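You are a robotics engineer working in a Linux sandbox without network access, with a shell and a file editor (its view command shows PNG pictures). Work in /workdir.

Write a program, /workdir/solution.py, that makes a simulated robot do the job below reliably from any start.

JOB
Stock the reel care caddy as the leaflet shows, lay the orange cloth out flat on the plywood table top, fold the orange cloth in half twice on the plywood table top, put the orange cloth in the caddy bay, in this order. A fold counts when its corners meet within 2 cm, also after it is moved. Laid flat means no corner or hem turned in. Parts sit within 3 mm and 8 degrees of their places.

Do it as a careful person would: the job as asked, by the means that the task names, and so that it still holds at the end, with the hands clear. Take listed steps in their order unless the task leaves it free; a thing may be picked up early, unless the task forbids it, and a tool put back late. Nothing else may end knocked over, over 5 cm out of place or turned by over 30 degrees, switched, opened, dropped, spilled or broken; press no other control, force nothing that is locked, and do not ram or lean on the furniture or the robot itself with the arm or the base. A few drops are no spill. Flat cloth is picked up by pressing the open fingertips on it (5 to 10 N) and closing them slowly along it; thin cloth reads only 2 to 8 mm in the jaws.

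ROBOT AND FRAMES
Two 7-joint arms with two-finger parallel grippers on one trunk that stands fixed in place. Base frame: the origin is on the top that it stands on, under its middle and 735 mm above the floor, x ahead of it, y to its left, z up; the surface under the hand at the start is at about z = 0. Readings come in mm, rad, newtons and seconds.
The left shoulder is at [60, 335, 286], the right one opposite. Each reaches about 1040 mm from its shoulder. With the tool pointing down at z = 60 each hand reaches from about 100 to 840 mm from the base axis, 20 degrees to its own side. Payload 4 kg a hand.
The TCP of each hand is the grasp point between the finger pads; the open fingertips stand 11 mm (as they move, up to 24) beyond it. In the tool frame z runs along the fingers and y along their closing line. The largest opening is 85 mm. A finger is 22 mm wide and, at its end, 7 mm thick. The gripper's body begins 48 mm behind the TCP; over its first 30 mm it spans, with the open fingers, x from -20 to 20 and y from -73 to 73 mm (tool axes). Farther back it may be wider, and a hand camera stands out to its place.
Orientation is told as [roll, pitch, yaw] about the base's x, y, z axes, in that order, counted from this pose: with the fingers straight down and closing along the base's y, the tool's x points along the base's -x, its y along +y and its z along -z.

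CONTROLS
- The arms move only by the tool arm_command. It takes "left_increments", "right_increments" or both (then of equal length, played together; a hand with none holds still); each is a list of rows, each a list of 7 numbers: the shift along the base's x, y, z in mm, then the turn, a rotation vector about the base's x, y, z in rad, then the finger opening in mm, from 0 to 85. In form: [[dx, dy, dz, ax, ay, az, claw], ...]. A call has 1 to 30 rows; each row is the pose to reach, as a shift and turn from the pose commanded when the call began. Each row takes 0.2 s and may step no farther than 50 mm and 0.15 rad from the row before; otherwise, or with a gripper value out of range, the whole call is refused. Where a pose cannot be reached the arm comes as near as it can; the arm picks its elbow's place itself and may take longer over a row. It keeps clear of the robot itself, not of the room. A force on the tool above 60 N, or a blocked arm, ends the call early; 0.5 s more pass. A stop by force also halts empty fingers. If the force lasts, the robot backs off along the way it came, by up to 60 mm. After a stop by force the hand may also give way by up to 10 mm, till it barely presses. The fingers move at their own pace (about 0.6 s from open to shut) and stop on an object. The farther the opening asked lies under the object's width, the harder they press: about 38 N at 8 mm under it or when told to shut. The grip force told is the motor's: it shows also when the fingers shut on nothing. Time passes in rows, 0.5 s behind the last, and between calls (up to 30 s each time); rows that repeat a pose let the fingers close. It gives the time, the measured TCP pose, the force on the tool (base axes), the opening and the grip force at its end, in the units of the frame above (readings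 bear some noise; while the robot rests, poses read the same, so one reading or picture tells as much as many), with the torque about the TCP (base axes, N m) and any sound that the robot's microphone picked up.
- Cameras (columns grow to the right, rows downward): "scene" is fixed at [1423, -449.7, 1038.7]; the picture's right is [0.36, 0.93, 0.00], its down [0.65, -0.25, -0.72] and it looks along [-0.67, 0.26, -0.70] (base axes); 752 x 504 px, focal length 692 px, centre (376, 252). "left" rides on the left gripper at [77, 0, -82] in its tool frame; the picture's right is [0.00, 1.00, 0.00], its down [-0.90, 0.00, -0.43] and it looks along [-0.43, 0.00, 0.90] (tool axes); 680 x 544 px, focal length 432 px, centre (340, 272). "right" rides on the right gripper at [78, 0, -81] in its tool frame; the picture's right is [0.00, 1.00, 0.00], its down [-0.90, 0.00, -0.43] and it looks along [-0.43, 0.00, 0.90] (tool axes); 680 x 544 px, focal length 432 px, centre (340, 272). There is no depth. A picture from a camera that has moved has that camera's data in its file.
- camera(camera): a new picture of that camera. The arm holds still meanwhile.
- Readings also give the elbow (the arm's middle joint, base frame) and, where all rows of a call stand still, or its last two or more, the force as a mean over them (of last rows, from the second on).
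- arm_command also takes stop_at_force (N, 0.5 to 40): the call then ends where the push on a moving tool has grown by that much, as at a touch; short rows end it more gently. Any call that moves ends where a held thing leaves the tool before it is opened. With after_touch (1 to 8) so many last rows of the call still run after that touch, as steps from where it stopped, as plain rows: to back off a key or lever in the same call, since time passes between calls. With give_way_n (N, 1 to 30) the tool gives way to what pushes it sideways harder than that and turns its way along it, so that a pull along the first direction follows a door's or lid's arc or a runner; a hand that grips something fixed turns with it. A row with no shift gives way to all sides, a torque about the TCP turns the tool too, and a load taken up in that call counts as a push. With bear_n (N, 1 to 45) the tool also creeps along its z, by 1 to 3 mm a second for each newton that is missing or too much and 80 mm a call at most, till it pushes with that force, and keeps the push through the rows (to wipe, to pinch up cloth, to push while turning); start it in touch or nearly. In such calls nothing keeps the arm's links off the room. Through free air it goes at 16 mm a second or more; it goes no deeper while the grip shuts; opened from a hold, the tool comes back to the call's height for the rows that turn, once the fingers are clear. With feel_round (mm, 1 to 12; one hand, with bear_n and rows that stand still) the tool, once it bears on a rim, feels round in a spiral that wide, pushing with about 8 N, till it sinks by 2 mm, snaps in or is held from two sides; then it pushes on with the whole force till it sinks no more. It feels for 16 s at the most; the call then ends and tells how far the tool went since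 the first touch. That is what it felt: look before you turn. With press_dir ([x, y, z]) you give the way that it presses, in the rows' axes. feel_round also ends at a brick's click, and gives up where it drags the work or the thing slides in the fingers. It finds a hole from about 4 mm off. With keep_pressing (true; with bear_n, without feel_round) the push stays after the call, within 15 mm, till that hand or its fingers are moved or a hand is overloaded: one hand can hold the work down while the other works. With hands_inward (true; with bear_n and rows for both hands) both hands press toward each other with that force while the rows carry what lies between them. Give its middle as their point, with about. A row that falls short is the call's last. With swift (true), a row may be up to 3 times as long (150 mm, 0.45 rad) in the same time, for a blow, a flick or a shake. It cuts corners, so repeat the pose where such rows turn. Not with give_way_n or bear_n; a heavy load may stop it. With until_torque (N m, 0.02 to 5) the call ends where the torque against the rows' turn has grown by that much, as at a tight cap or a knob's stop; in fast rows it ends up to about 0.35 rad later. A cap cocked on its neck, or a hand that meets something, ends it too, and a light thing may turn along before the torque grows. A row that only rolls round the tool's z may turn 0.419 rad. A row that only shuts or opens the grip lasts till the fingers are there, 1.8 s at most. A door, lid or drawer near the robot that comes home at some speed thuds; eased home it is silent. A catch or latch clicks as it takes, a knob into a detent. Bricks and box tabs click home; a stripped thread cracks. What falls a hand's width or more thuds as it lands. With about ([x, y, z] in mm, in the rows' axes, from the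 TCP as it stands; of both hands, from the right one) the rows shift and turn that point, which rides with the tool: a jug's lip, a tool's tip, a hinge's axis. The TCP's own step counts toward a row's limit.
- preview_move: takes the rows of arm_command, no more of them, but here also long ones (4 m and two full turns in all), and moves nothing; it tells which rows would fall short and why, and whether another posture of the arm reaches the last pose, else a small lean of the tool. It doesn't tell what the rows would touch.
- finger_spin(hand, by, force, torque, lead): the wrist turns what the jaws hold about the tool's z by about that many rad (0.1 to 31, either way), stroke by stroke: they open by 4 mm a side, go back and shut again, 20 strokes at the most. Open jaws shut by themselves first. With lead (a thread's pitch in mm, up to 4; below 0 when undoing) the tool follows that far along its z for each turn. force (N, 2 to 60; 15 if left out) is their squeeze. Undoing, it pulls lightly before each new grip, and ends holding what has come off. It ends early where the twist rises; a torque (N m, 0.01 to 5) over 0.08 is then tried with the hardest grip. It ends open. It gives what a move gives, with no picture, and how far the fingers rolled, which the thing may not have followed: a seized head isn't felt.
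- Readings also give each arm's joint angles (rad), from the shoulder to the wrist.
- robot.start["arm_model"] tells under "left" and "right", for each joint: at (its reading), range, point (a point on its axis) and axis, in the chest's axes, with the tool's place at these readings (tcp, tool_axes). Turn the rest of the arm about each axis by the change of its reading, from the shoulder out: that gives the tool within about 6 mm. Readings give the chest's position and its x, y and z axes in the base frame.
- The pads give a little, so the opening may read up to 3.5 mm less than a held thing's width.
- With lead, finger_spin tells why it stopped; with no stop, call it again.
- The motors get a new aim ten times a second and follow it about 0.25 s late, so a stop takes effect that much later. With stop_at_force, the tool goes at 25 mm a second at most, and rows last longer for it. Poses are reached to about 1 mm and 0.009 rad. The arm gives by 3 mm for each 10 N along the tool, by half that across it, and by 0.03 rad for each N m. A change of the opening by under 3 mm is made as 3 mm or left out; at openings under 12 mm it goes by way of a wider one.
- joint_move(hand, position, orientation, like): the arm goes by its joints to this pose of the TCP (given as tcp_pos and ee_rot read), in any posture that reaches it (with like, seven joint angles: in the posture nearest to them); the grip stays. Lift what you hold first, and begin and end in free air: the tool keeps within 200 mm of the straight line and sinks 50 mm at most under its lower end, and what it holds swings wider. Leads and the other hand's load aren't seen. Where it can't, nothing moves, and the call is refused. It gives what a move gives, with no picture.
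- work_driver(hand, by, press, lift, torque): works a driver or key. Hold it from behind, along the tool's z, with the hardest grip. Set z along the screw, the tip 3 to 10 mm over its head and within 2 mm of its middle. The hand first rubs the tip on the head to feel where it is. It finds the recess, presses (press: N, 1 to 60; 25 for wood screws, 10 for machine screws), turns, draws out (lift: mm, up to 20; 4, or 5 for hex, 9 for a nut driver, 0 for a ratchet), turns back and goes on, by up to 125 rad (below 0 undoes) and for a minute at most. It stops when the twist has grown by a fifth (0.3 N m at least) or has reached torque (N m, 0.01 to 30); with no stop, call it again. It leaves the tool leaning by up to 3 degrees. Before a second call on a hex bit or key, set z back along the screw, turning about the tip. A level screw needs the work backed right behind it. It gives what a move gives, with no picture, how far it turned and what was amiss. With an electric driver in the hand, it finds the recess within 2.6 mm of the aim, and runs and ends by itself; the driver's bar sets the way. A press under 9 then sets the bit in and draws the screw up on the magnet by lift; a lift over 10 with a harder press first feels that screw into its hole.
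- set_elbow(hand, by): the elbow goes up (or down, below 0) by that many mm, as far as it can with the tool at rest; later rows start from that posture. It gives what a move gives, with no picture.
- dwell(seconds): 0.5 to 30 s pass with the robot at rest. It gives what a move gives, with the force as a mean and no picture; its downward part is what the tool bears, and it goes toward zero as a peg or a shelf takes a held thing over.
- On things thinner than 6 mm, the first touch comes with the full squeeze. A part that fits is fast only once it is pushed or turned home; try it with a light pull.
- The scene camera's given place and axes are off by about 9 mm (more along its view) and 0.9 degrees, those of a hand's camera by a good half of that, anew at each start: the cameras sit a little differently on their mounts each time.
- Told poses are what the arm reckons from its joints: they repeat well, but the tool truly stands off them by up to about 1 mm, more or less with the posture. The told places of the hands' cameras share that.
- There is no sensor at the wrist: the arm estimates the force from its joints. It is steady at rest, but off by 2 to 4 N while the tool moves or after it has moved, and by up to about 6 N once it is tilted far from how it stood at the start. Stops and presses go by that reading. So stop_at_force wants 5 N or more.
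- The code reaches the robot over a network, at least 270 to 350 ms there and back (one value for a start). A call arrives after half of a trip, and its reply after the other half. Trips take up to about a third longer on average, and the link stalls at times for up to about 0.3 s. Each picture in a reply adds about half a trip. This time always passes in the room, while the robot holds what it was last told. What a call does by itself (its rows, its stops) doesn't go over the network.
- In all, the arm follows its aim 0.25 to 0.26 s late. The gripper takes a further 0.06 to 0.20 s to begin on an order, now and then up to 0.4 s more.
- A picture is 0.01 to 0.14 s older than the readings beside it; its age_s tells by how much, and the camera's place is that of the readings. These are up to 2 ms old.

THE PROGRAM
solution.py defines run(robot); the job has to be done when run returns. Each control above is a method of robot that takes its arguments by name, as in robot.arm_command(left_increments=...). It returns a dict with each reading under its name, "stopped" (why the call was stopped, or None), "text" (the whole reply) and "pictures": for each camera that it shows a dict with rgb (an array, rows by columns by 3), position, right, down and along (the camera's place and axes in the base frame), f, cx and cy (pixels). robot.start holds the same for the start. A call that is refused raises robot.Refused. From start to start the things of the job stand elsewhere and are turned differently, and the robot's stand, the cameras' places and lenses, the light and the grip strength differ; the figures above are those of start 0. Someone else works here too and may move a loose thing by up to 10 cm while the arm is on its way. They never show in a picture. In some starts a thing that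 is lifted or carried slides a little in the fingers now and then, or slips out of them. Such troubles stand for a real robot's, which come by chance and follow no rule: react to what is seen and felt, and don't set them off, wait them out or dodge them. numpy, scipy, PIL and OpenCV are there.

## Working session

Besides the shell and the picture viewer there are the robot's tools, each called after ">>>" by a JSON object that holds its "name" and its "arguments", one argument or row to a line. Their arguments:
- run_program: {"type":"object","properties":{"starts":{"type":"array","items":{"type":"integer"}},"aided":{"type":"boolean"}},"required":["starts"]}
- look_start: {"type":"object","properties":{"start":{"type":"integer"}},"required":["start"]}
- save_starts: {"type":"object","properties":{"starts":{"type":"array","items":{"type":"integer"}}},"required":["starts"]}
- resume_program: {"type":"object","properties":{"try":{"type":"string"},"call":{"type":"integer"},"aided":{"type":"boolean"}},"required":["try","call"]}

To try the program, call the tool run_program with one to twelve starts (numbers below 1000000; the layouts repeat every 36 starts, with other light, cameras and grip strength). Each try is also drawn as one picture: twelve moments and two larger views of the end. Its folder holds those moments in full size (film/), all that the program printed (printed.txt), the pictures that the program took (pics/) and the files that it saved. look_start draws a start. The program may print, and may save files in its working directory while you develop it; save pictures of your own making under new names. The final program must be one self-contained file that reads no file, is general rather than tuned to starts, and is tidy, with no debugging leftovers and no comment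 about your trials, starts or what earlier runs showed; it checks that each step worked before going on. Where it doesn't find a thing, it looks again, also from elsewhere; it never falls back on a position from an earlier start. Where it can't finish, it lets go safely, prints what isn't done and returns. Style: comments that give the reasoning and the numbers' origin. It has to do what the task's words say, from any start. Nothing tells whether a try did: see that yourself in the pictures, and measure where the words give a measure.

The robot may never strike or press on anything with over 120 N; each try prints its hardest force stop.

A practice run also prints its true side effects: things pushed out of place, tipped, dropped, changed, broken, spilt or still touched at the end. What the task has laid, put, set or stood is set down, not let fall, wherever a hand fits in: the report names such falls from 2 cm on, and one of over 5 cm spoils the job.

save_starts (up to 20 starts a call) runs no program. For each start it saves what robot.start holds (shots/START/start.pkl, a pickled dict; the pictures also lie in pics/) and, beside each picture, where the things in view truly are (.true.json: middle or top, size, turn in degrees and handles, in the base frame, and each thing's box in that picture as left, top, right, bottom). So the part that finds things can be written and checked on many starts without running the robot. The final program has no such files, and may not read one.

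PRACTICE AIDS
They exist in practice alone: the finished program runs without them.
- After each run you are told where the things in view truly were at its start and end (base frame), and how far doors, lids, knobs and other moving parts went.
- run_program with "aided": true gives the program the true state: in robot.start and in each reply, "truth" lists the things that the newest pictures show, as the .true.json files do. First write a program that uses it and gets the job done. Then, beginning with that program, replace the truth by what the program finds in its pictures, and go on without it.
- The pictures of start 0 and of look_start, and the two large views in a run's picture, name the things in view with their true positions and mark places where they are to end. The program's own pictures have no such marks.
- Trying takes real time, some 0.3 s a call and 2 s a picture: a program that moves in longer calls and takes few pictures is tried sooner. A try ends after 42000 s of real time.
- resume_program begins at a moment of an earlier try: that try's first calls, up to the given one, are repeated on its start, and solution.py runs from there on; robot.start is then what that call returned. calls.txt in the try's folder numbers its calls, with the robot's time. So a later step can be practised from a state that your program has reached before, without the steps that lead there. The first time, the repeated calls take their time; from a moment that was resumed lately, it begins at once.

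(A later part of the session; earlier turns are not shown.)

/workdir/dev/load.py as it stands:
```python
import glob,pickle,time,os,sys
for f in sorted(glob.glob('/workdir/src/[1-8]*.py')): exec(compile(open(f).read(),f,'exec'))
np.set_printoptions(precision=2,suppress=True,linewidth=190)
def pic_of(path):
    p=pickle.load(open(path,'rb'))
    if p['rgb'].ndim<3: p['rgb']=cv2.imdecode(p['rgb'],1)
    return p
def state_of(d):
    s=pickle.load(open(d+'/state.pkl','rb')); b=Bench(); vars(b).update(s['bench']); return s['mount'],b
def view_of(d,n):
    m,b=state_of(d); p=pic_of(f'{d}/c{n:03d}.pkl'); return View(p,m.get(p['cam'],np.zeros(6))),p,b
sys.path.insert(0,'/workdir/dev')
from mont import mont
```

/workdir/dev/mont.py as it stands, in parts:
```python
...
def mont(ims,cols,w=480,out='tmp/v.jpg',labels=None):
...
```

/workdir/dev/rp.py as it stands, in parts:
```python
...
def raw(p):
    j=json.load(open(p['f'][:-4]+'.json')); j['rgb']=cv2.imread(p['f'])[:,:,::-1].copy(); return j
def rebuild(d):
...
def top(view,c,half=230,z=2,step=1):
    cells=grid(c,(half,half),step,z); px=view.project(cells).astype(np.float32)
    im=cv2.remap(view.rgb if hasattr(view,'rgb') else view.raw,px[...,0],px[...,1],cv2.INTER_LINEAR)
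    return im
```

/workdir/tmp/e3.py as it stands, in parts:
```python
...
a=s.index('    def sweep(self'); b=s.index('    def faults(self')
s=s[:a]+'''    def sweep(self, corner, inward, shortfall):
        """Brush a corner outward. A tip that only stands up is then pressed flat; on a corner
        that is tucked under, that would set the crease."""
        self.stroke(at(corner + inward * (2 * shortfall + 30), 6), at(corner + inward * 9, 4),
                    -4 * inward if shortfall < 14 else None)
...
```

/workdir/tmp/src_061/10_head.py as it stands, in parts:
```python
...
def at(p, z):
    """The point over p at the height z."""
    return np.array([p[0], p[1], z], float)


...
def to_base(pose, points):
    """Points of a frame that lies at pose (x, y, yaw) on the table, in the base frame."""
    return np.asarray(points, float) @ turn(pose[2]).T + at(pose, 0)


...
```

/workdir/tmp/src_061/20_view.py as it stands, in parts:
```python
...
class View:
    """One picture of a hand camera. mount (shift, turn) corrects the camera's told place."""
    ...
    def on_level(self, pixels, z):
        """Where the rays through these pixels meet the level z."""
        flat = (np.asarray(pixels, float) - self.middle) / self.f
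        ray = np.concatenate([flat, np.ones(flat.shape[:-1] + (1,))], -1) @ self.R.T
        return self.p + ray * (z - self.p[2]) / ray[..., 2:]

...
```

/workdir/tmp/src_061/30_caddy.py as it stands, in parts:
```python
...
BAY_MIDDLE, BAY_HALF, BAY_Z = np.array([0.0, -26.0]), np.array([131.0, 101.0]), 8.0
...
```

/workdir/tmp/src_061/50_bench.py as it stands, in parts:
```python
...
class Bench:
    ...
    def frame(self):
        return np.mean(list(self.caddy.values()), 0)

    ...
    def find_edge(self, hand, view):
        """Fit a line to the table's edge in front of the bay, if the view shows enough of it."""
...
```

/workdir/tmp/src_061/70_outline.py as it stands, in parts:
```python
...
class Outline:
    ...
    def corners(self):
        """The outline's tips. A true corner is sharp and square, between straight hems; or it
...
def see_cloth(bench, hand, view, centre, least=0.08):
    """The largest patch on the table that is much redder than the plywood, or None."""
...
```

View /workdir/tmp/sp_68.jpg

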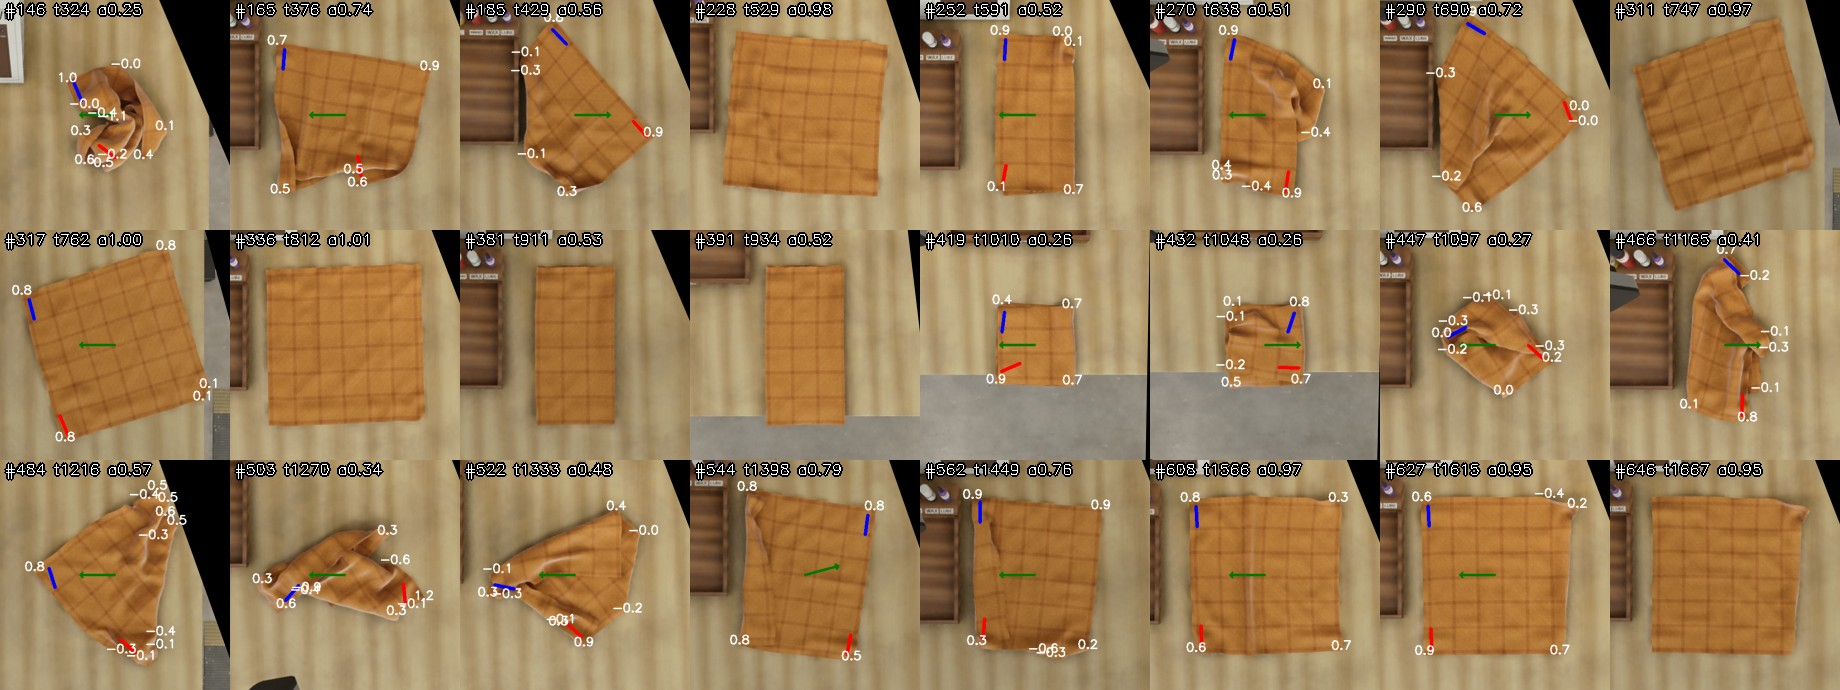

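View /workdir/tmp/sp_70.jpg

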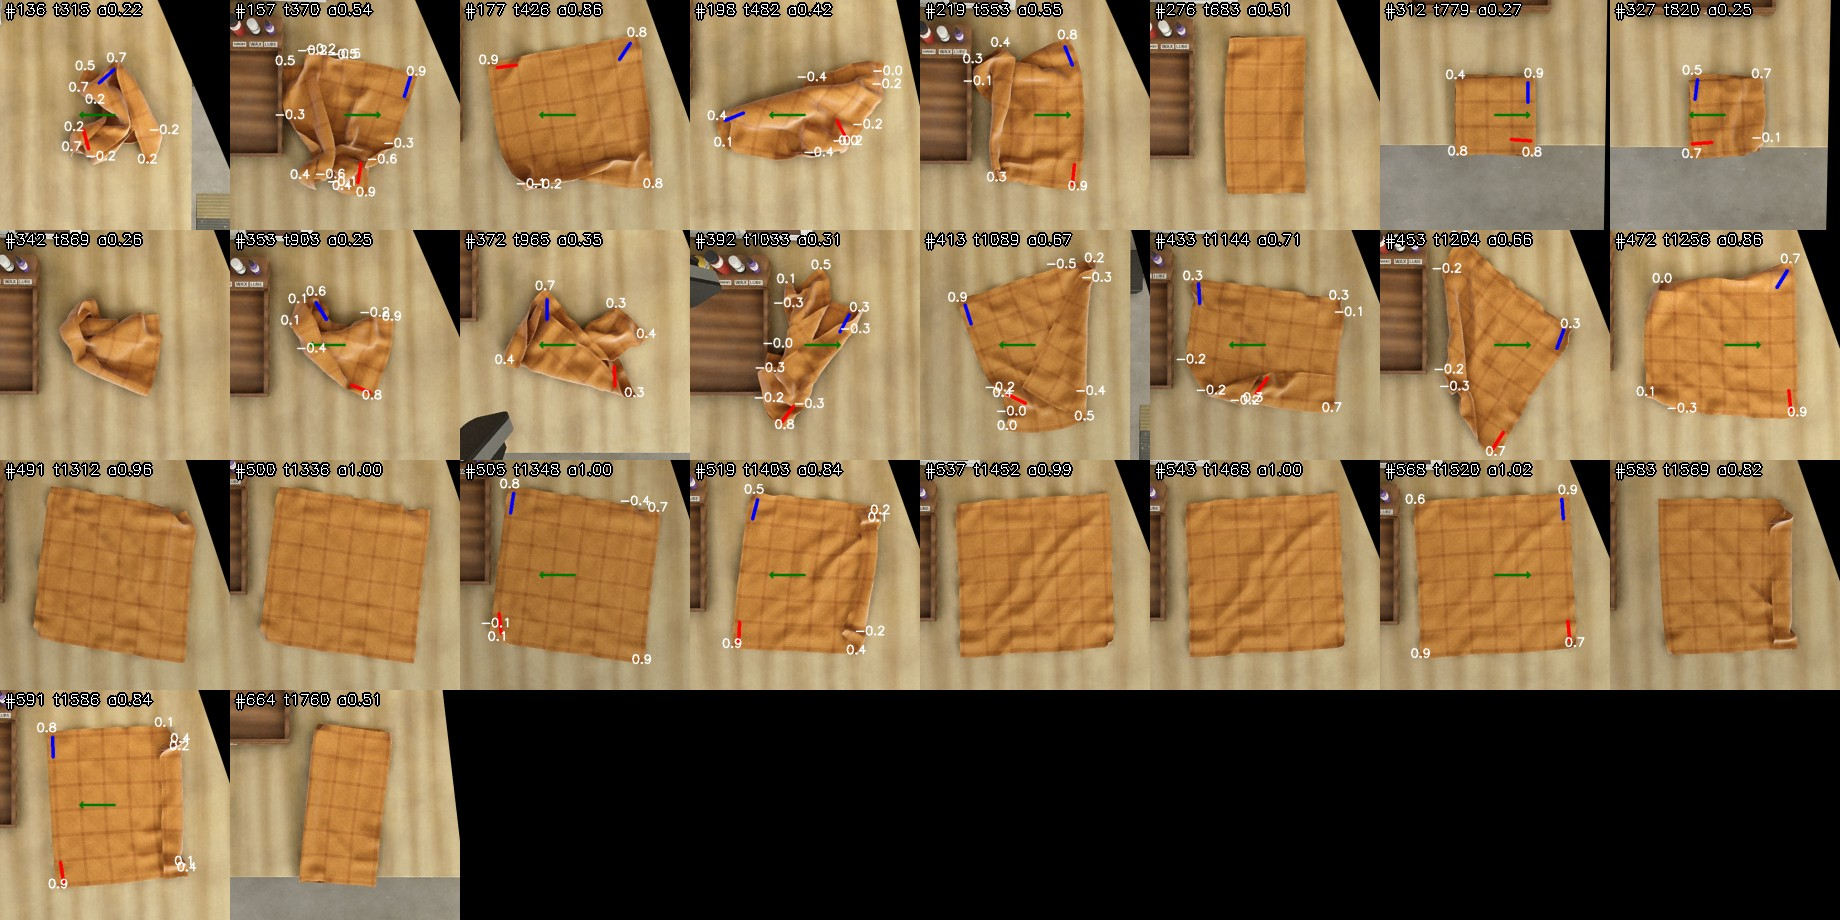

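View /workdir/tmp/sp_72.jpg

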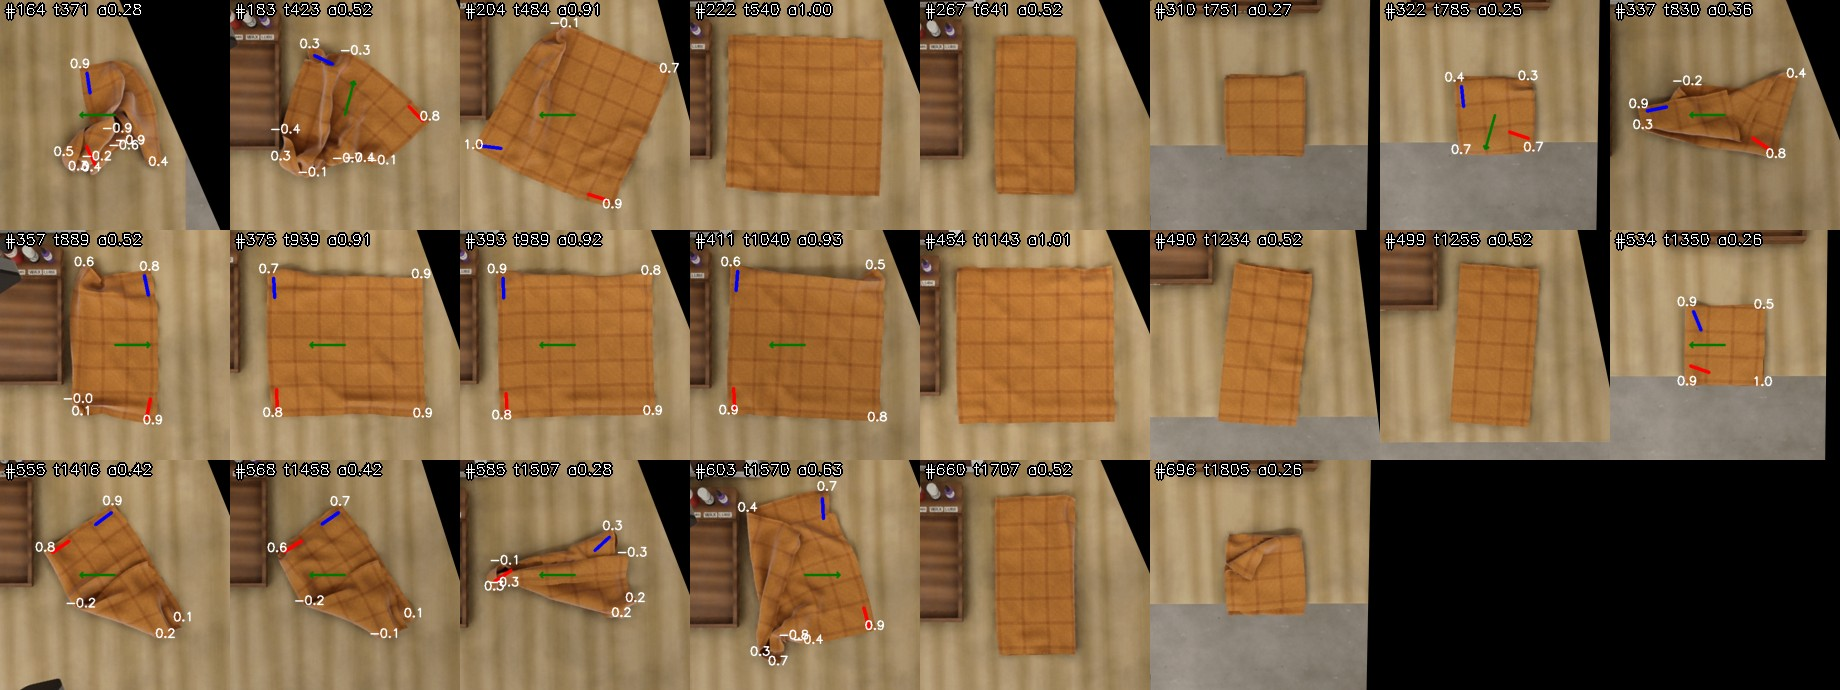

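View /workdir/tmp/sp_79.jpg

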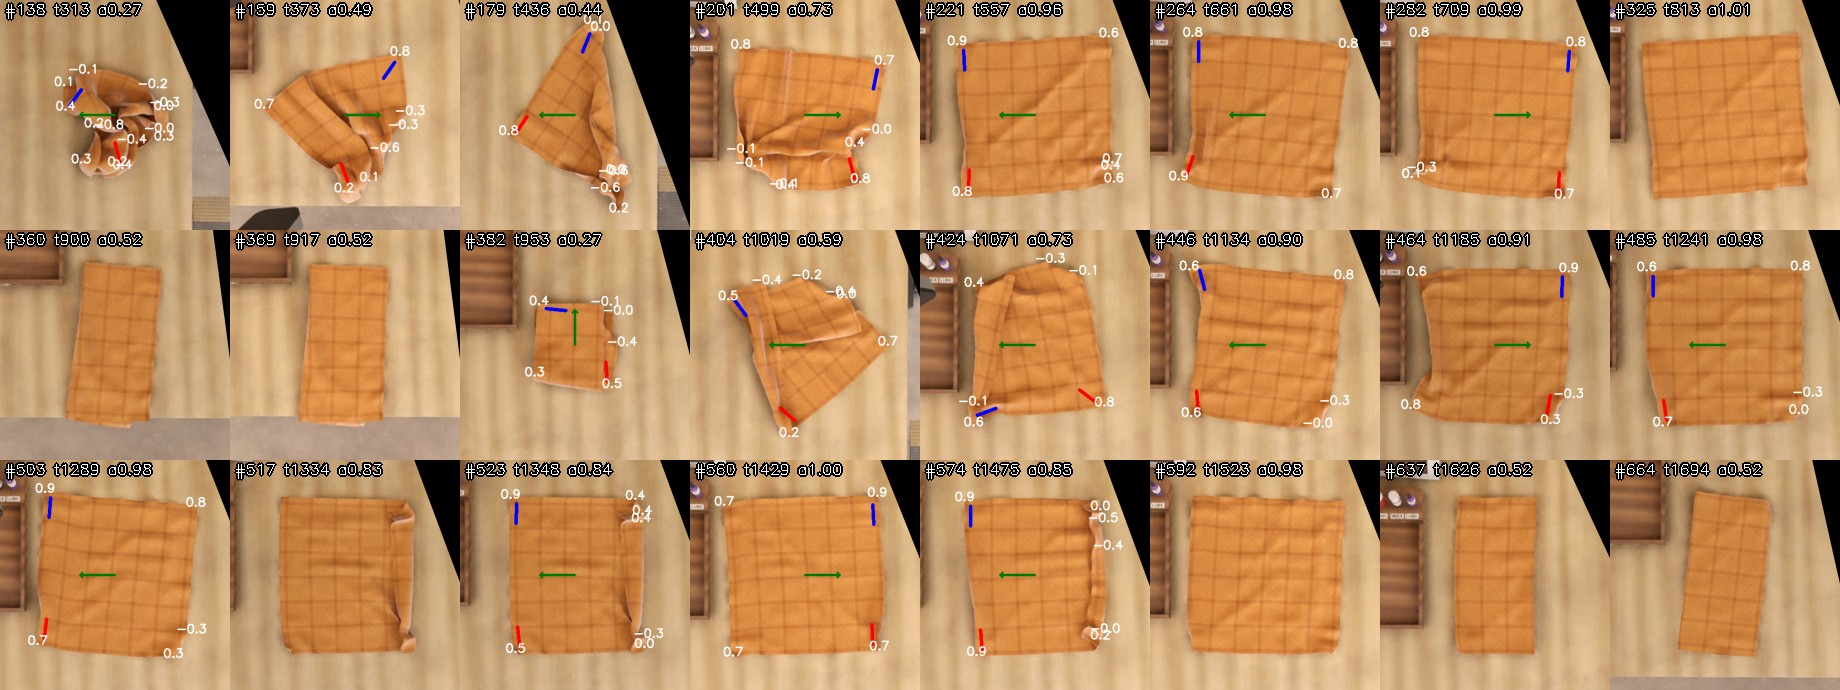

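View /workdir/tmp/sp_75.jpg

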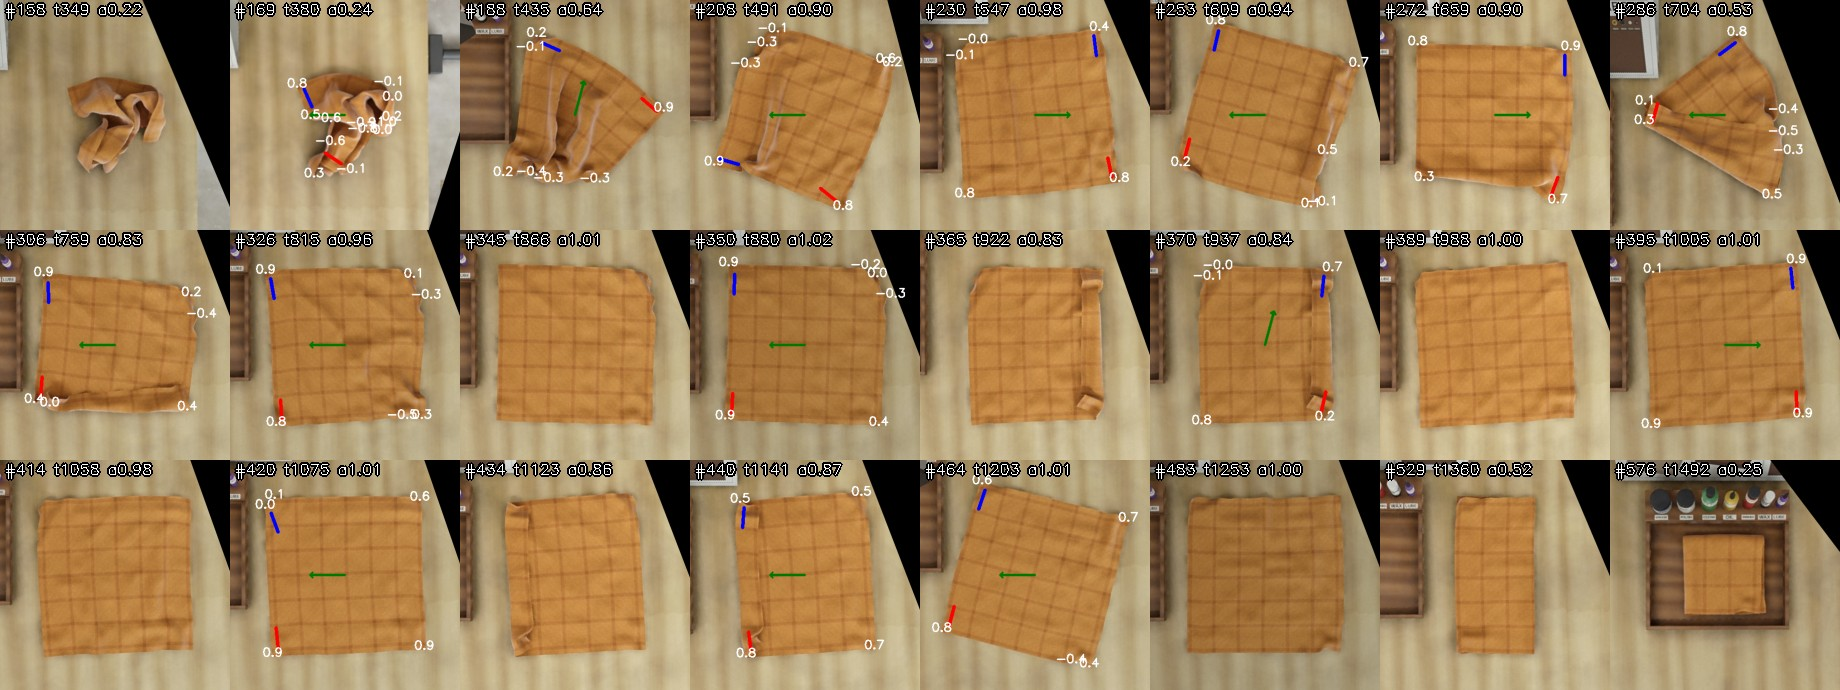

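```bash
cd /workdir; cat > tmp/a.py <<'E'
exec(open('/workdir/dev/rp.py').read())
ims=[];labs=[]
for s in (74,69,73,75,76,77):
    d='runs/061_start%d'%s; P,m,b=rebuild(d)
    p=P[-1]; v=View(raw(p),m[p['cam']]); c=to_base(b.frame(),at(BAY_MIDDLE,BAY_Z+4))
    ims.append(top(v,c,110,z=c[2],step=0.4)[::-1,:,::-1].copy()); labs.append('%d bay'%s)
for s in (74,69,73,75,76,77):
    d='runs/061_start%d'%s; P,m,b=rebuild(d)
    p=P[-2]; v=View(raw(p),m[p['cam']]); c=v.on_level(np.array([340,190.]),0); b.find_edge(p['cam'],v); ol=see_cloth(b,p['cam'],v,c)
    ims.append(top(v,ol.centre,110,z=4,step=0.4)[::-1,:,::-1].copy()); labs.append('%d edge'%s)
mont(ims,6,320,'tmp/a.jpg',labs)
E
python3 tmp/a.py; cat dev/x8.py | head -120; ls runs/060_start* -d
```

```text
import json
def ev(kind, **k):
    print('EV', json.dumps(dict(kind=kind, n=PROXY.n, t=round(RIG.read['clock']), **k), default=lambda x: np.round(x, 2).tolist()))
def cloth_now():
    t = PROXY.truth.get('orange cloth') or {}
    return dict(own=t.get('own_corners'), open=t.get('lies_open'), top=t.get('top_z'))
class TimeUp(BaseException): pass
LIMIT = 800
def wrapm(owner, name, after, before=None):
    f = owner[name] if isinstance(owner, dict) else getattr(owner, name)
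    def g(*a, **k):
        if before: before(*a, **k)
        r = f(*a, **k)
        try: after(r, *a, **k)
        except Exception: traceback.print_exc(file=sys.stdout)
        return r
    owner.__setitem__(name, g) if isinstance(owner, dict) else setattr(owner, name, g)
def in_time(*a, **k):
    if RIG.read['clock'] > LIMIT: raise TimeUp()
_ri = Rig.__init__
def _rinit(self, robot):
    global RIG
    RIG = self; _ri(self, robot)
Rig.__init__ = _rinit
wrapm(Handling, 'look', lambda ol, *a, **k: ev('look', area=ol.area / SIDE ** 2, whole=bool(ol.whole), quad=ol.quad()[:, :2], **cloth_now()))
def _plans(r, self, outline, flip):
    if r: c, poses, lane, way = r[0]; over = HemHold(poses, outline.centre).turns_over(lane); print("NOTE spread", round(c, 2), [(fingertip(q)[:2].round(), round(np.degrees(wrap(q[3] - Hold(poses).heading - np.pi / 2, np.pi)))) for q in poses.values()], lane, "over %.1f" % over)
wrapm(Spreading, 'spread_plans', _plans, in_time)
wrapm(Spreading, 'drag', lambda r, *a: print('NOTE drag'))
wrapm(Spreading, 'stretch', lambda r, s, hold, *a: print('NOTE stretch', round(hold.span), a))
wrapm(Spreading, 'sweep', lambda r, s, p, inward, short: print("NOTE sweep", p[:2].round(), short))
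wrapm(Spreading, 'tidy', lambda r, *a: ev('tidied', says=bool(r.is_flat()), faults=[(f[0][:2], f[2]) for f in a[0].faults(r)], **cloth_now()))
wrapm(Handling, 'pinch', lambda r, s, poses, *a: print('NOTE pinch', bool(r), [round(RIG.width(h), 1) for h in poses], [q.round(2).tolist() for q in poses.values()]))
wrapm(Handling, 'slide', lambda r, *a: print('NOTE slid', r and (r[0][:, :2].round().tolist(), round(r[1], 2))))
def _curls(r, s, quad):
    own = np.array(cloth_now()['own']); ev('curls', seen=r, true=[own[np.linalg.norm(own - c, axis=1).argmin(), 2] for c in quad], quad=quad[:, :2])
wrapm(Handling, 'curls', _curls)
wrapm(Folding, 'ready_to_fold', lambda r, s, ol: print('NOTE ready', r and (r[1], r[3]), 'refusals', s.refusals))
_note = Rig.note
def note(s, reply):
    s.least = min(getattr(s, 'least', 99), reply.get('right_gripper_width', 99)); return _note(s, reply)
Rig.note = note
_th = Folding.take_hem
def take_hem(s, plan, *lim):
    RIG.least = 99; r = _th(s, plan, *lim)
    if plan[3]: print('NOTE hem', r, RIG.least); return r
    reads = [RIG.least]; x = unit(at(axes_of(plan[2][-1])[:, 0], 0)); x *= np.sign(x @ (s.spot - plan[2][-1][:3])); before = cloth_now()['own']
    RIG.robot.camera(camera='scene'); own = np.array(cloth_now()['own']); gap = np.linalg.norm((own[:, None] - own)[..., :2], axis=2).max()
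    ev('gauge', says=bool(r), reads=reads, gap=gap, before=before, own=own, tip=fingertip(changed(plan[2][-1], opening=0)), x=x, inward=s.bench.edge[1])
    return r or gap < 20
Folding.take_hem = take_hem
def _carried(r, s, hold, places):
    if isinstance(hold, HemHold): print('NOTE landing', [RIG.pose(h).round(2).tolist() for h in HANDS])
    if isinstance(hold, RidgeHold):
        RIG.robot.camera(camera='scene'); ev('landed', lane=[*places[-1][0][:2], places[-1][1]], w=[RIG.width(h) for h in HANDS], **cloth_now())
wrapm(Handling, 'lower', _carried)
def _follow(s, ways, step):
    if len(ways) == 1 and step == 18: print('NOTE clamped', RIG.width(next(iter(ways))))
wrapm(Handling, 'follow', lambda *a: None, _follow)
wrapm(Spreading, 'spread', lambda r, s, ol, flip: print('NOTE laid', flip, s.doubled))
wrapm(Folding, 'to_the_edge', lambda r, s, *a: print('NOTE edge', r[1] and (s.bench.overhang(r[0][:2]), [(c[0], c[2][-1]) for c in r[1]]), s.bench.edge))
wrapm(globals(), 'well_folded', lambda r, ol, L, *a: ev('folded', ok=bool(r), L=L, excess=ol.excess(L, SIDE / 2), area=ol.area / SIDE ** 2, **cloth_now()))
wrapm(Folding, 'first_fold', lambda r, *a: ev('fold1', ok=bool(r)))
wrapm(Folding, 'second_fold', lambda r, *a: ev('fold2', ok=bool(r)))
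wrapm(Folding, 'stow', lambda r, *a: ev('stowed', ok=bool(r), **cloth_now()))
wrapm(Bench, 'follow_caddy', lambda r, *a: print('follow_caddy', r))
def _lack(ol):
    q = ol.quad(); return round((dist(*q[::2]) - dist(*q[1::2])) / 2, 1)
wrapm(Spreading, 'square_up', lambda r, s, ol: print('NOTE square_up', _lack(ol), '->', _lack(r) if r is not ol else 'not pulled', bool(r.is_flat())))
def dev_run(robot):
    rig, steps = Rig(robot), list(STEPS); bench = survey(rig); ev('surveyed')
    try: Stocking(rig, bench).stock(); ev('stocked')
    except Exception: traceback.print_exc(file=sys.stdout); ev('stockfail'); let_go_safely(rig)
    save_state(rig, bench)
    try: put_cloth_away(rig, bench, steps); ev('done')
    except TimeUp: ev('timeup')
    finally: save_state(rig, bench, 'state_end.pkl')
    travel_both(rig, bench, {hand: parking(hand) for hand in HANDS})
runs/060_start12
runs/060_start15
runs/060_start2
runs/060_start20
runs/060_start22
runs/060_start26
runs/060_start29
runs/060_start3
runs/060_start31
runs/060_start34
runs/060_start5
runs/060_start8
```

View /workdir/tmp/a.jpg

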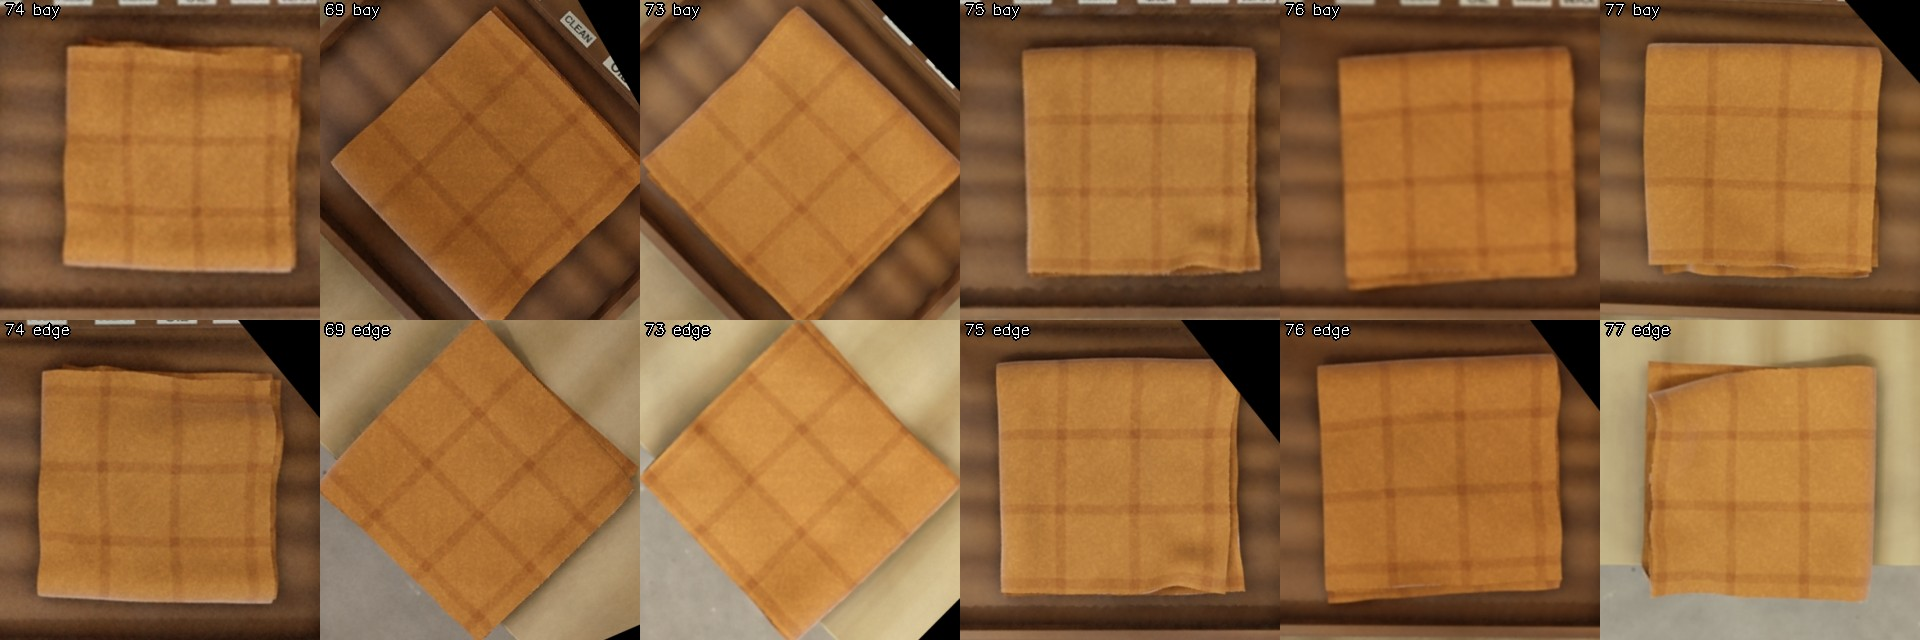

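```bash
cd /workdir; python3 - <<'E'
import json,glob,numpy as np
np.set_printoptions(precision=0,suppress=True,linewidth=200)
for run in ('058','059','060'):
  for d in sorted(glob.glob('runs/%s_start*'%run)):
    out=[]
    try: L=open(d+'/log.txt').read().splitlines()
    except: continue
    for l in L:
        if 'NOTE hem' in l: out.append('   '+l.strip())
        if 'EV {' not in l: continue
        e=json.loads(l[l.index('{'):])
        if e['kind']=='gauge':
            own=np.array(e['own']); tip=np.array(e['tip']); x=np.array(e['x']); inw=np.array(e['inward'])
            bef=np.array(e['before'])
            o=np.argsort(own[:,2])
            out.append('   GAUGE t%d says %s reads %s gap %.0f  corners(x,in,z rel tip) %s'%(e['t'],e['says'],e['reads'],e['gap'],[[round((p-tip)@x),round((p-tip)@inw),round(p[2])] for p in own[o]]))
        if e['kind'] in('folded','stowed') and e.get('own') and (e['kind']=='stowed' or e['L']<200):
            own=np.array(e['own']); g=np.linalg.norm(own[:,None]-own,axis=2).max()
            out.append('   %s t%d ok %s gap3d %.0f %s'%(e['kind'],e['t'],e['ok'],g,e.get('excess','')))
    if out: print(d); print('\n'.join(out))
E
```

```text
runs/058_start0
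   NOTE hem True 2.4
   folded t1033 ok True gap3d 40 [1.54, 1.97, 11.89, 1.15, -2.72]
   GAUGE t1109 says False reads [3.5, 3.1, 2.4] gap 34  corners(x,in,z rel tip) [[4, -23, -5], [-1, -22, -3], [-9, -1, 3], [10, -29, 14]]
   stowed t1109 ok False gap3d 36 
runs/058_start10
   NOTE hem True 2.4
   folded t1039 ok True gap3d 16 [3.68, -3.22, 10.65, 5.75, -4.73]
   GAUGE t1122 says True reads [4.1, 4.4, 2.0] gap 30  corners(x,in,z rel tip) [[-7, -17, -5], [8, -18, 0], [3, 4, 1], [6, -25, 1]]
   stowed t1122 ok False gap3d 30 
runs/058_start2
   NOTE hem True 2.3
   folded t1100 ok True gap3d 41 [8.86, -3.45, -0.83, -2.08, -2.58]
   GAUGE t1173 says False reads [3.1, 3.1, 2.7] gap 42  corners(x,in,z rel tip) [[-4, -11, -8], [3, -24, -1], [1, -16, 0], [-10, 16, 7]]
   stowed t1173 ok False gap3d 43 
runs/058_start24
   NOTE hem True 2.5
   folded t813 ok False gap3d 13 [5.0, -0.93, 3.9, -10.02, -2.7]
runs/058_start3
   NOTE hem True 2.5
   folded t699 ok True gap3d 27 [3.38, 4.94, 12.15, 2.36, 0.28]
   GAUGE t770 says False reads [3.2, 3.2, 2.9] gap 28  corners(x,in,z rel tip) [[0, -24, -6], [-5, -15, -5], [-10, -2, 1], [9, -22, 8]]
   stowed t770 ok False gap3d 28 
runs/058_start6
   NOTE hem True 2.4
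   folded t633 ok True gap3d 13 [9.31, 3.39, 3.23, 8.2, 3.03]
   GAUGE t705 says True reads [3.9, 4.5, 3.6] gap 11  corners(x,in,z rel tip) [[-1, -11, -3], [-5, -13, -1], [0, -22, -1], [-5, -15, 2]]
   NOTE hem True 4.5
   folded t744 ok False gap3d 12 [6.88, -1.26, 7.81, 6.74, -4.21]
   stowed t744 ok False gap3d 12 
runs/060_start12
   NOTE hem True 2.4
   folded t959 ok True gap3d 15 [8.2, 5.45, 2.45, 3.62, 1.06]
   GAUGE t1006 says True reads [4.1] gap 16  corners(x,in,z rel tip) [[-9, -13, -5], [6, -18, 3], [-5, -11, 3], [-7, -17, 5]]
   NOTE hem True 4.1
   folded t1041 ok True gap3d 13 [-0.25, -16.2, 17.05, 0.77, -0.98]
   stowed t1041 ok True gap3d 13 
runs/060_start15
   NOTE hem True 2.3
   folded t964 ok True gap3d 13 [6.76, 7.95, 6.01, 3.89, -4.61]
   stowed t1062 ok False gap3d 14 
runs/060_start2
   NOTE hem True 2.3
   folded t780 ok True gap3d 12 [3.2, 5.63, 11.84, 5.05, 1.85]
   GAUGE t822 says True reads [4.0] gap 13  corners(x,in,z rel tip) [[-5, -20, 1], [-5, -7, 1], [-4, -11, 2], [-2, -13, 7]]
   NOTE hem True 4.0
   folded t858 ok True gap3d 13 [-2.38, -10.45, 10.81, 2.79, -6.16]
   stowed t858 ok True gap3d 13 
runs/060_start22
   NOTE hem True 2.8
   folded t750 ok True gap3d 10 [10.1, 4.4, 1.85, 1.43, 0.67]
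   GAUGE t792 says False reads [4.5] gap 6  corners(x,in,z rel tip) [[-5, -17, -6], [-5, -11, -5], [-3, -14, -5], [-3, -12, 5]]
   NOTE hem True 4.5
   folded t828 ok True gap3d 17 [4.71, -0.59, -2.29, 0.26, 0.98]
   stowed t828 ok True gap3d 17 
runs/060_start29
   NOTE hem True 2.3
   folded t794 ok True gap3d 10 [2.74, -3.18, 3.24, -1.38, -1.75]
   GAUGE t836 says False reads [3.4] gap 11  corners(x,in,z rel tip) [[-5, -12, -2], [1, -15, -1], [3, -17, -1], [-7, -13, 0]]
   NOTE hem True 4.2
   folded t877 ok True gap3d 10 [0.47, -0.41, 2.99, -1.27, 1.26]
   stowed t877 ok True gap3d 10 
runs/060_start5
   NOTE hem True 2.4
   folded t776 ok True gap3d 34 [7.85, 4.48, 5.23, 4.82, -2.87]
   GAUGE t818 says True reads [4.1] gap 32  corners(x,in,z rel tip) [[-6, -8, -4], [13, 8, 1], [-4, -19, 5], [-6, -18, 6]]
   NOTE hem True 4.1
   folded t857 ok True gap3d 29 [8.07, 4.41, 9.31, 9.08, 1.95]
   stowed t857 ok True gap3d 29 
```

```bash
cd /workdir; grep -n "GAUGED" runs/058_start0/solution.py; sed -n '/^_th = Folding.take_hem/,/^Folding.take_hem/p' runs/058_start0/solution.py; sed -n '/def stow/,/^# ---/p' runs/058_start0/solution.py; grep -n "gauge" runs/058_start10/log.txt runs/058_start6/log.txt | cut -c1-900; cat src/25_arms.py
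```

```text
2489:GAUGED = 18.0           # the pads reach this far into the loose corner, along both its hems
2649:        clamps = [(side * (SIDE / 4 + 11 - GAUGED), gauging), (side * 13, into_bay)]
2650:        _, plans = self.to_the_edge(quad, edge_places(bench, SIDE / 2, *clamps), GAUGED + 1.5, clamps)
_th = Folding.take_hem
def take_hem(s, plan, *lim):
    RIG.least = 99; r = _th(s, plan, *lim)
    if plan[3]: print('NOTE hem', r, RIG.least); return r
    reads = [RIG.least]; x = unit(at(axes_of(plan[2][-1])[:, 0], 0)); x *= np.sign(x @ (s.spot - plan[2][-1][:3])); before = cloth_now()['own']
    for by in (7, -7):
        RIG.least = 99; _th(s, (0, plan[1], [changed(p, by=x * by) for p in plan[2]], [], []), *lim); reads.append(RIG.least)
    RIG.robot.camera(camera='scene'); own = np.array(cloth_now()['own']); gap = np.linalg.norm((own[:, None] - own)[..., :2], axis=2).max()
    ev('gauge', says=bool(r), reads=reads, gap=gap, before=before, own=own, tip=fingertip(changed(plan[2][-1], opening=0)), x=x, inward=s.bench.edge[1])
    return gap < 24
Folding.take_hem = take_hem
    def stow(self, outline):
        """Carry the cloth by the side where all four layers end, and lay it in the bay. No picture
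        shows the inner corners: they meet if the pads find just four layers at the loose corner."""
        bench, quad = self.bench, hem_first(outline.quad(), -self.loose)
        self.loose = self.loose + bench.edge[1]
        seen = self.view_of(to_base(bench.frame(), (0, 40, 0)), 360)
        if seen:
            bench.follow_caddy(*seen, 0.24)   # the containers hide much of the rack now
        side = self.loose_side(quad)
        clamps = [(side * (SIDE / 4 + 11 - GAUGED), gauging), (side * 13, into_bay)]
        _, plans = self.to_the_edge(quad, edge_places(bench, SIDE / 2, *clamps), GAUGED + 1.5, clamps)
        if not (plans and self.take_hem(plans[0], 3.55, 4.45) and self.take_hem(plans[1], 3.55)):
            return False
        self.spot = to_base(bench.frame(), at(BAY_MIDDLE, 0))
        outline = self.look(320)
        local = from_base(bench.frame(), outline.border)[:, :2] - BAY_MIDDLE
        return (np.abs(local) < BAY_HALF + 6).all() and well_folded(outline, SIDE / 2, 19)

# ----------------------------------------------------------------------------- the job
runs/058_start10/log.txt:621:EV {"kind": "gauge", "n": 444, "t": 1122, "says": true, "reads": [4.1, 4.4, 2.0], "gap": 29.832867780352597, "before": [[504.0, -422.0, -2.0], [490.0, -421.0, 2.0], [497.0, -401.0, 2.0], [490.0, -428.0, 3.0]], "own": [[504.0, -423.0, -5.0], [489.0, -424.0, 0.0], [497.0, -402.0, 1.0], [490.0, -431.0, 1.0]], "tip": [499.35, -406.2, 1.97], "x": [-0.99, 0.14, -0.0], "inward": [-0.0, 1.0, 0.0]}
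runs/058_start6/log.txt:419:EV {"kind": "gauge", "n": 291, "t": 705, "says": true, "reads": [3.9, 4.5, 3.6], "gap": 11.045361017187261, "before": [[401.0, -416.0, 0.0], [406.0, -426.0, 1.0], [401.0, -419.0, 4.0], [405.0, -415.0, -1.0]], "own": [[401.0, -419.0, -1.0], [406.0, -428.0, -1.0], [401.0, -421.0, 2.0], [405.0, -417.0, -3.0]], "tip": [405.72, -405.64, 2.0], "x": [1.0, 0.01, 0.0], "inward": [-0.0, 1.0, 0.0]}
# ---------------------------------------------------------------------------- the arms

# A pose is [x, y, z, facing, lean x, lean y, opening]: facing is the heading of the tool's
# x (the camera's side), lean the way and the angle that the fingers point off plumb.
SHOULDER = {"left": np.array([60.0, 335.0, 286.0]), "right": np.array([60.0, -335.0, 286.0])}
WRIST_BACK = 310.0      # from the TCP back to the wrist's centre, by the arm model
LONGEST = 712.0         # shoulder to wrist; the straight arm has 735 and is singular there
SHORTEST = 255.0        # the elbow's limit allows 243
CAMERA, CAMERA_PITCH = np.array([77.5, 0.0, -81.5]), 0.445
WIDE = 85.0
DOWN_AXES = np.diag([-1.0, 1.0, -1.0])   # the tool's axes at roll = pitch = yaw = 0


def pose_at(p, facing, lean=(0, 0), opening=WIDE):
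    return np.array([p[0], p[1], p[2], facing, lean[0], lean[1], opening], float)


def changed(pose, z=None, opening=None, by=(0, 0, 0)):
    pose = pose + [*by, 0, 0, 0, 0]
    pose[2] = pose[2] if z is None else z
    pose[6] = pose[6] if opening is None else opening
    return pose


def leaning(pose):
    return cv2.Rodrigues(np.array([pose[5], -pose[4], 0.0]))[0]


def axes_of(pose):
    c, s = np.cos(pose[3]), np.sin(pose[3])
    return leaning(pose) @ np.array([[c, s, 0.0], [s, -c, 0.0], [0.0, 0.0, -1.0]])


def pose_of(p, R, opening):
    """The pose that has the tool's axes R."""
    pose = pose_at(p, 0, unit(R[:2, 2]) * np.arccos(np.clip(-R[2, 2], -1, 1)), opening)
    pose[3] = heading(leaning(pose).T @ R[:, 0])
    return pose


def wrist_of(pose):
    return pose[:3] - WRIST_BACK * axes_of(pose)[:, 2]


def tip_drop(pose):
    """How far the fingertips' lowest corner lies under the TCP; they advance as they close."""
    x, y, z = axes_of(pose)[2]
    return -z * (24 - 13 * (max(pose[6] - 10, 0) / 75) ** 2) + 11 * abs(x) + (pose[6] / 2 + 7) * abs(y)


def outward(hand, p):
    """Level direction from the hand's shoulder to the point."""
    return unit(at(p[:3] - SHOULDER[hand], 0))


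def least_lean(hand, p, way):
    """The least lean toward way that keeps the wrist in reach (cosine rule); inf if none does."""
    d = p[:3] - SHOULDER[hand]
    need = (d @ d + WRIST_BACK ** 2 - LONGEST ** 2) / (2 * WRIST_BACK)
    most = np.hypot(d @ way, d[2])
    if need > most:
        return np.inf
    return max(0.0, np.arcsin(max(need / most, -1.0)) - np.arctan2(-d[2], d @ way))


def reaching(hand, pose):
    """The pose, leaning away from the shoulder by as much more as the arm needs to get there."""
    way = outward(hand, pose)
    for extra in np.arange(0, 1.3, 0.02):
        tried = pose + [0, 0, 0, 0, *(extra * way[:2]), 0]
        if dist(wrist_of(tried), SHOULDER[hand]) <= LONGEST + 0.5:
            break
    return tried


def unwound(hand, poses):
    """The poses with their facings counted from the far side: the last joint has its stop where
    the camera faces the shoulder, so the hand must never turn past there."""
    poses = np.array(poses)
    out = np.array([heading(outward(hand, pose)) for pose in poses])
    poses[:, 3] = out + wrap(poses[:, 3] - out)
    return poses


def parking(hand):
    """High, off the other hand's ground, and so far out that the upper arm isn't upright: there
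    the first and third joints line up and drift against each other."""
    point = SHOULDER[hand] + {"left": (440, 65, 164), "right": (350, -270, 164)}[hand]
    return pose_at(point, heading(outward(hand, point)))


class Rig:
    """Both arms and their cameras, moved by absolute poses."""

    def __init__(self, robot):
        self.robot, self.read, self.begun = robot, robot.start, time.monotonic()
        self.opening = dict.fromkeys(HANDS, WIDE)
        self.mount = {hand: np.zeros(6) for hand in HANDS}

    def width(self, hand):
        return self.read[hand + "_gripper_width"]

    def force(self, hand):
        return np.array(self.read[hand + "_force"], float)

    def pose(self, hand):
        R = Rot.from_euler("xyz", self.read[hand + "_ee_rot"]).as_matrix() @ DOWN_AXES
        return pose_of(self.read[hand + "_tcp_pos"], R, self.opening[hand])

    def note(self, reply):
        self.read = {**self.read, **reply}
        return reply["stopped"]

    def move(self, ways, step=45.0, **options):
        """Pass through each hand's poses, in step with the other; gives why it stopped."""
        # One more row at the end lets the arm come to rest before it is read.
        knots = {hand: unwound(hand, [self.pose(hand), *way, way[-1]]) for hand, way in ways.items()}
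        counts = 1
        for knot in knots.values():
            change = np.diff(knot, axis=0)
            angle = np.abs(change[:, 3]) + np.linalg.norm(change[:, 4:6], axis=1)
            shift = np.linalg.norm(change[:, :3], axis=1)
            counts = np.maximum(counts, np.ceil(np.maximum(shift / step, angle / 0.13)))
        rows = {hand: [changed(a + (b - a) * (k + 1) / n, opening=b[6])
                       for a, b, n in zip(knot, knot[1:], counts) for k in range(int(n))]
                for hand, knot in knots.items()}
        for first in range(0, int(counts.sum()), 30):
            call, openings = {}, dict(self.opening)
            for hand, poses in rows.items():
                now, poses = self.pose(hand), poses[first:first + 30]
                call[hand + "_increments"] = [
                    [*(pose[:3] - now[:3]).tolist(),
                     *Rot.from_matrix(axes_of(pose) @ axes_of(now).T).as_rotvec().tolist(),
                     float(pose[6])] for pose in poses]
                self.opening[hand] = poses[-1][6]
            try:
                stopped = self.note(self.robot.arm_command(**call, **options))
            except self.robot.Refused as refusal:   # the call before has fallen short
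                self.opening = openings
                return str(refusal)
            if stopped:
                return stopped
        return None

    def go(self, hand, *poses, **options):
        return self.move({hand: poses}, **options)

    def feel_down(self, hand, pose, force):
        """Go to the pose till something is touched; True if it was reached."""
        # The force is reckoned from the joints and jumps at times: a real touch stops it twice.
        return not (self.go(hand, pose, stop_at_force=force)
                    and (self.force(hand)[2] > 5 or self.go(hand, pose, stop_at_force=force)))

    def astray(self, hand, most=1.5):
        """Whether the wrist has flipped over, or the upper arm has rolled by more than that."""
        angles = self.read[hand + "_joint angles"]
        return angles[5] < -0.2 or abs(angles[2]) > most

    def unwind(self, hand):
        """Park by the joints, with the elbow up and the wrist in the middle of its range."""
        pose = parking(hand)
        angles = Rot.from_matrix(axes_of(pose) @ DOWN_AXES).as_euler("xyz")
        # It is refused while the other arm is in the way.
        with contextlib.suppress(self.robot.Refused):
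            self.note(self.robot.joint_move(hand=hand, position=pose[:3].tolist(),
                                            orientation=angles.tolist(),
                                            like=[-pose[3], 0.35, 0, 1.0, 0, 1.8, 0]))

    def raise_elbow(self, hand):
        """Swing the elbow back up if it has strayed by over 20 degrees to the side."""
        line = unit(wrist_of(self.pose(hand)) - SHOULDER[hand])
        across, upper = unit(np.cross(UP, line)), self.read[hand + "_elbow"] - SHOULDER[hand]
        aside, up = upper @ across, upper @ np.cross(line, across)
        if abs(aside) > max(0.36 * up, 45):
            with contextlib.suppress(self.robot.Refused):
                self.note(self.robot.set_elbow(hand=hand, by=float(np.hypot(aside, up) - up)))

    def wait(self, seconds):
        self.note(self.robot.dwell(seconds=seconds))

    def look(self, hand):
        reply = self.robot.camera(camera=hand)
        self.note(reply)
        return View(reply["pictures"][hand], self.mount[hand])
```

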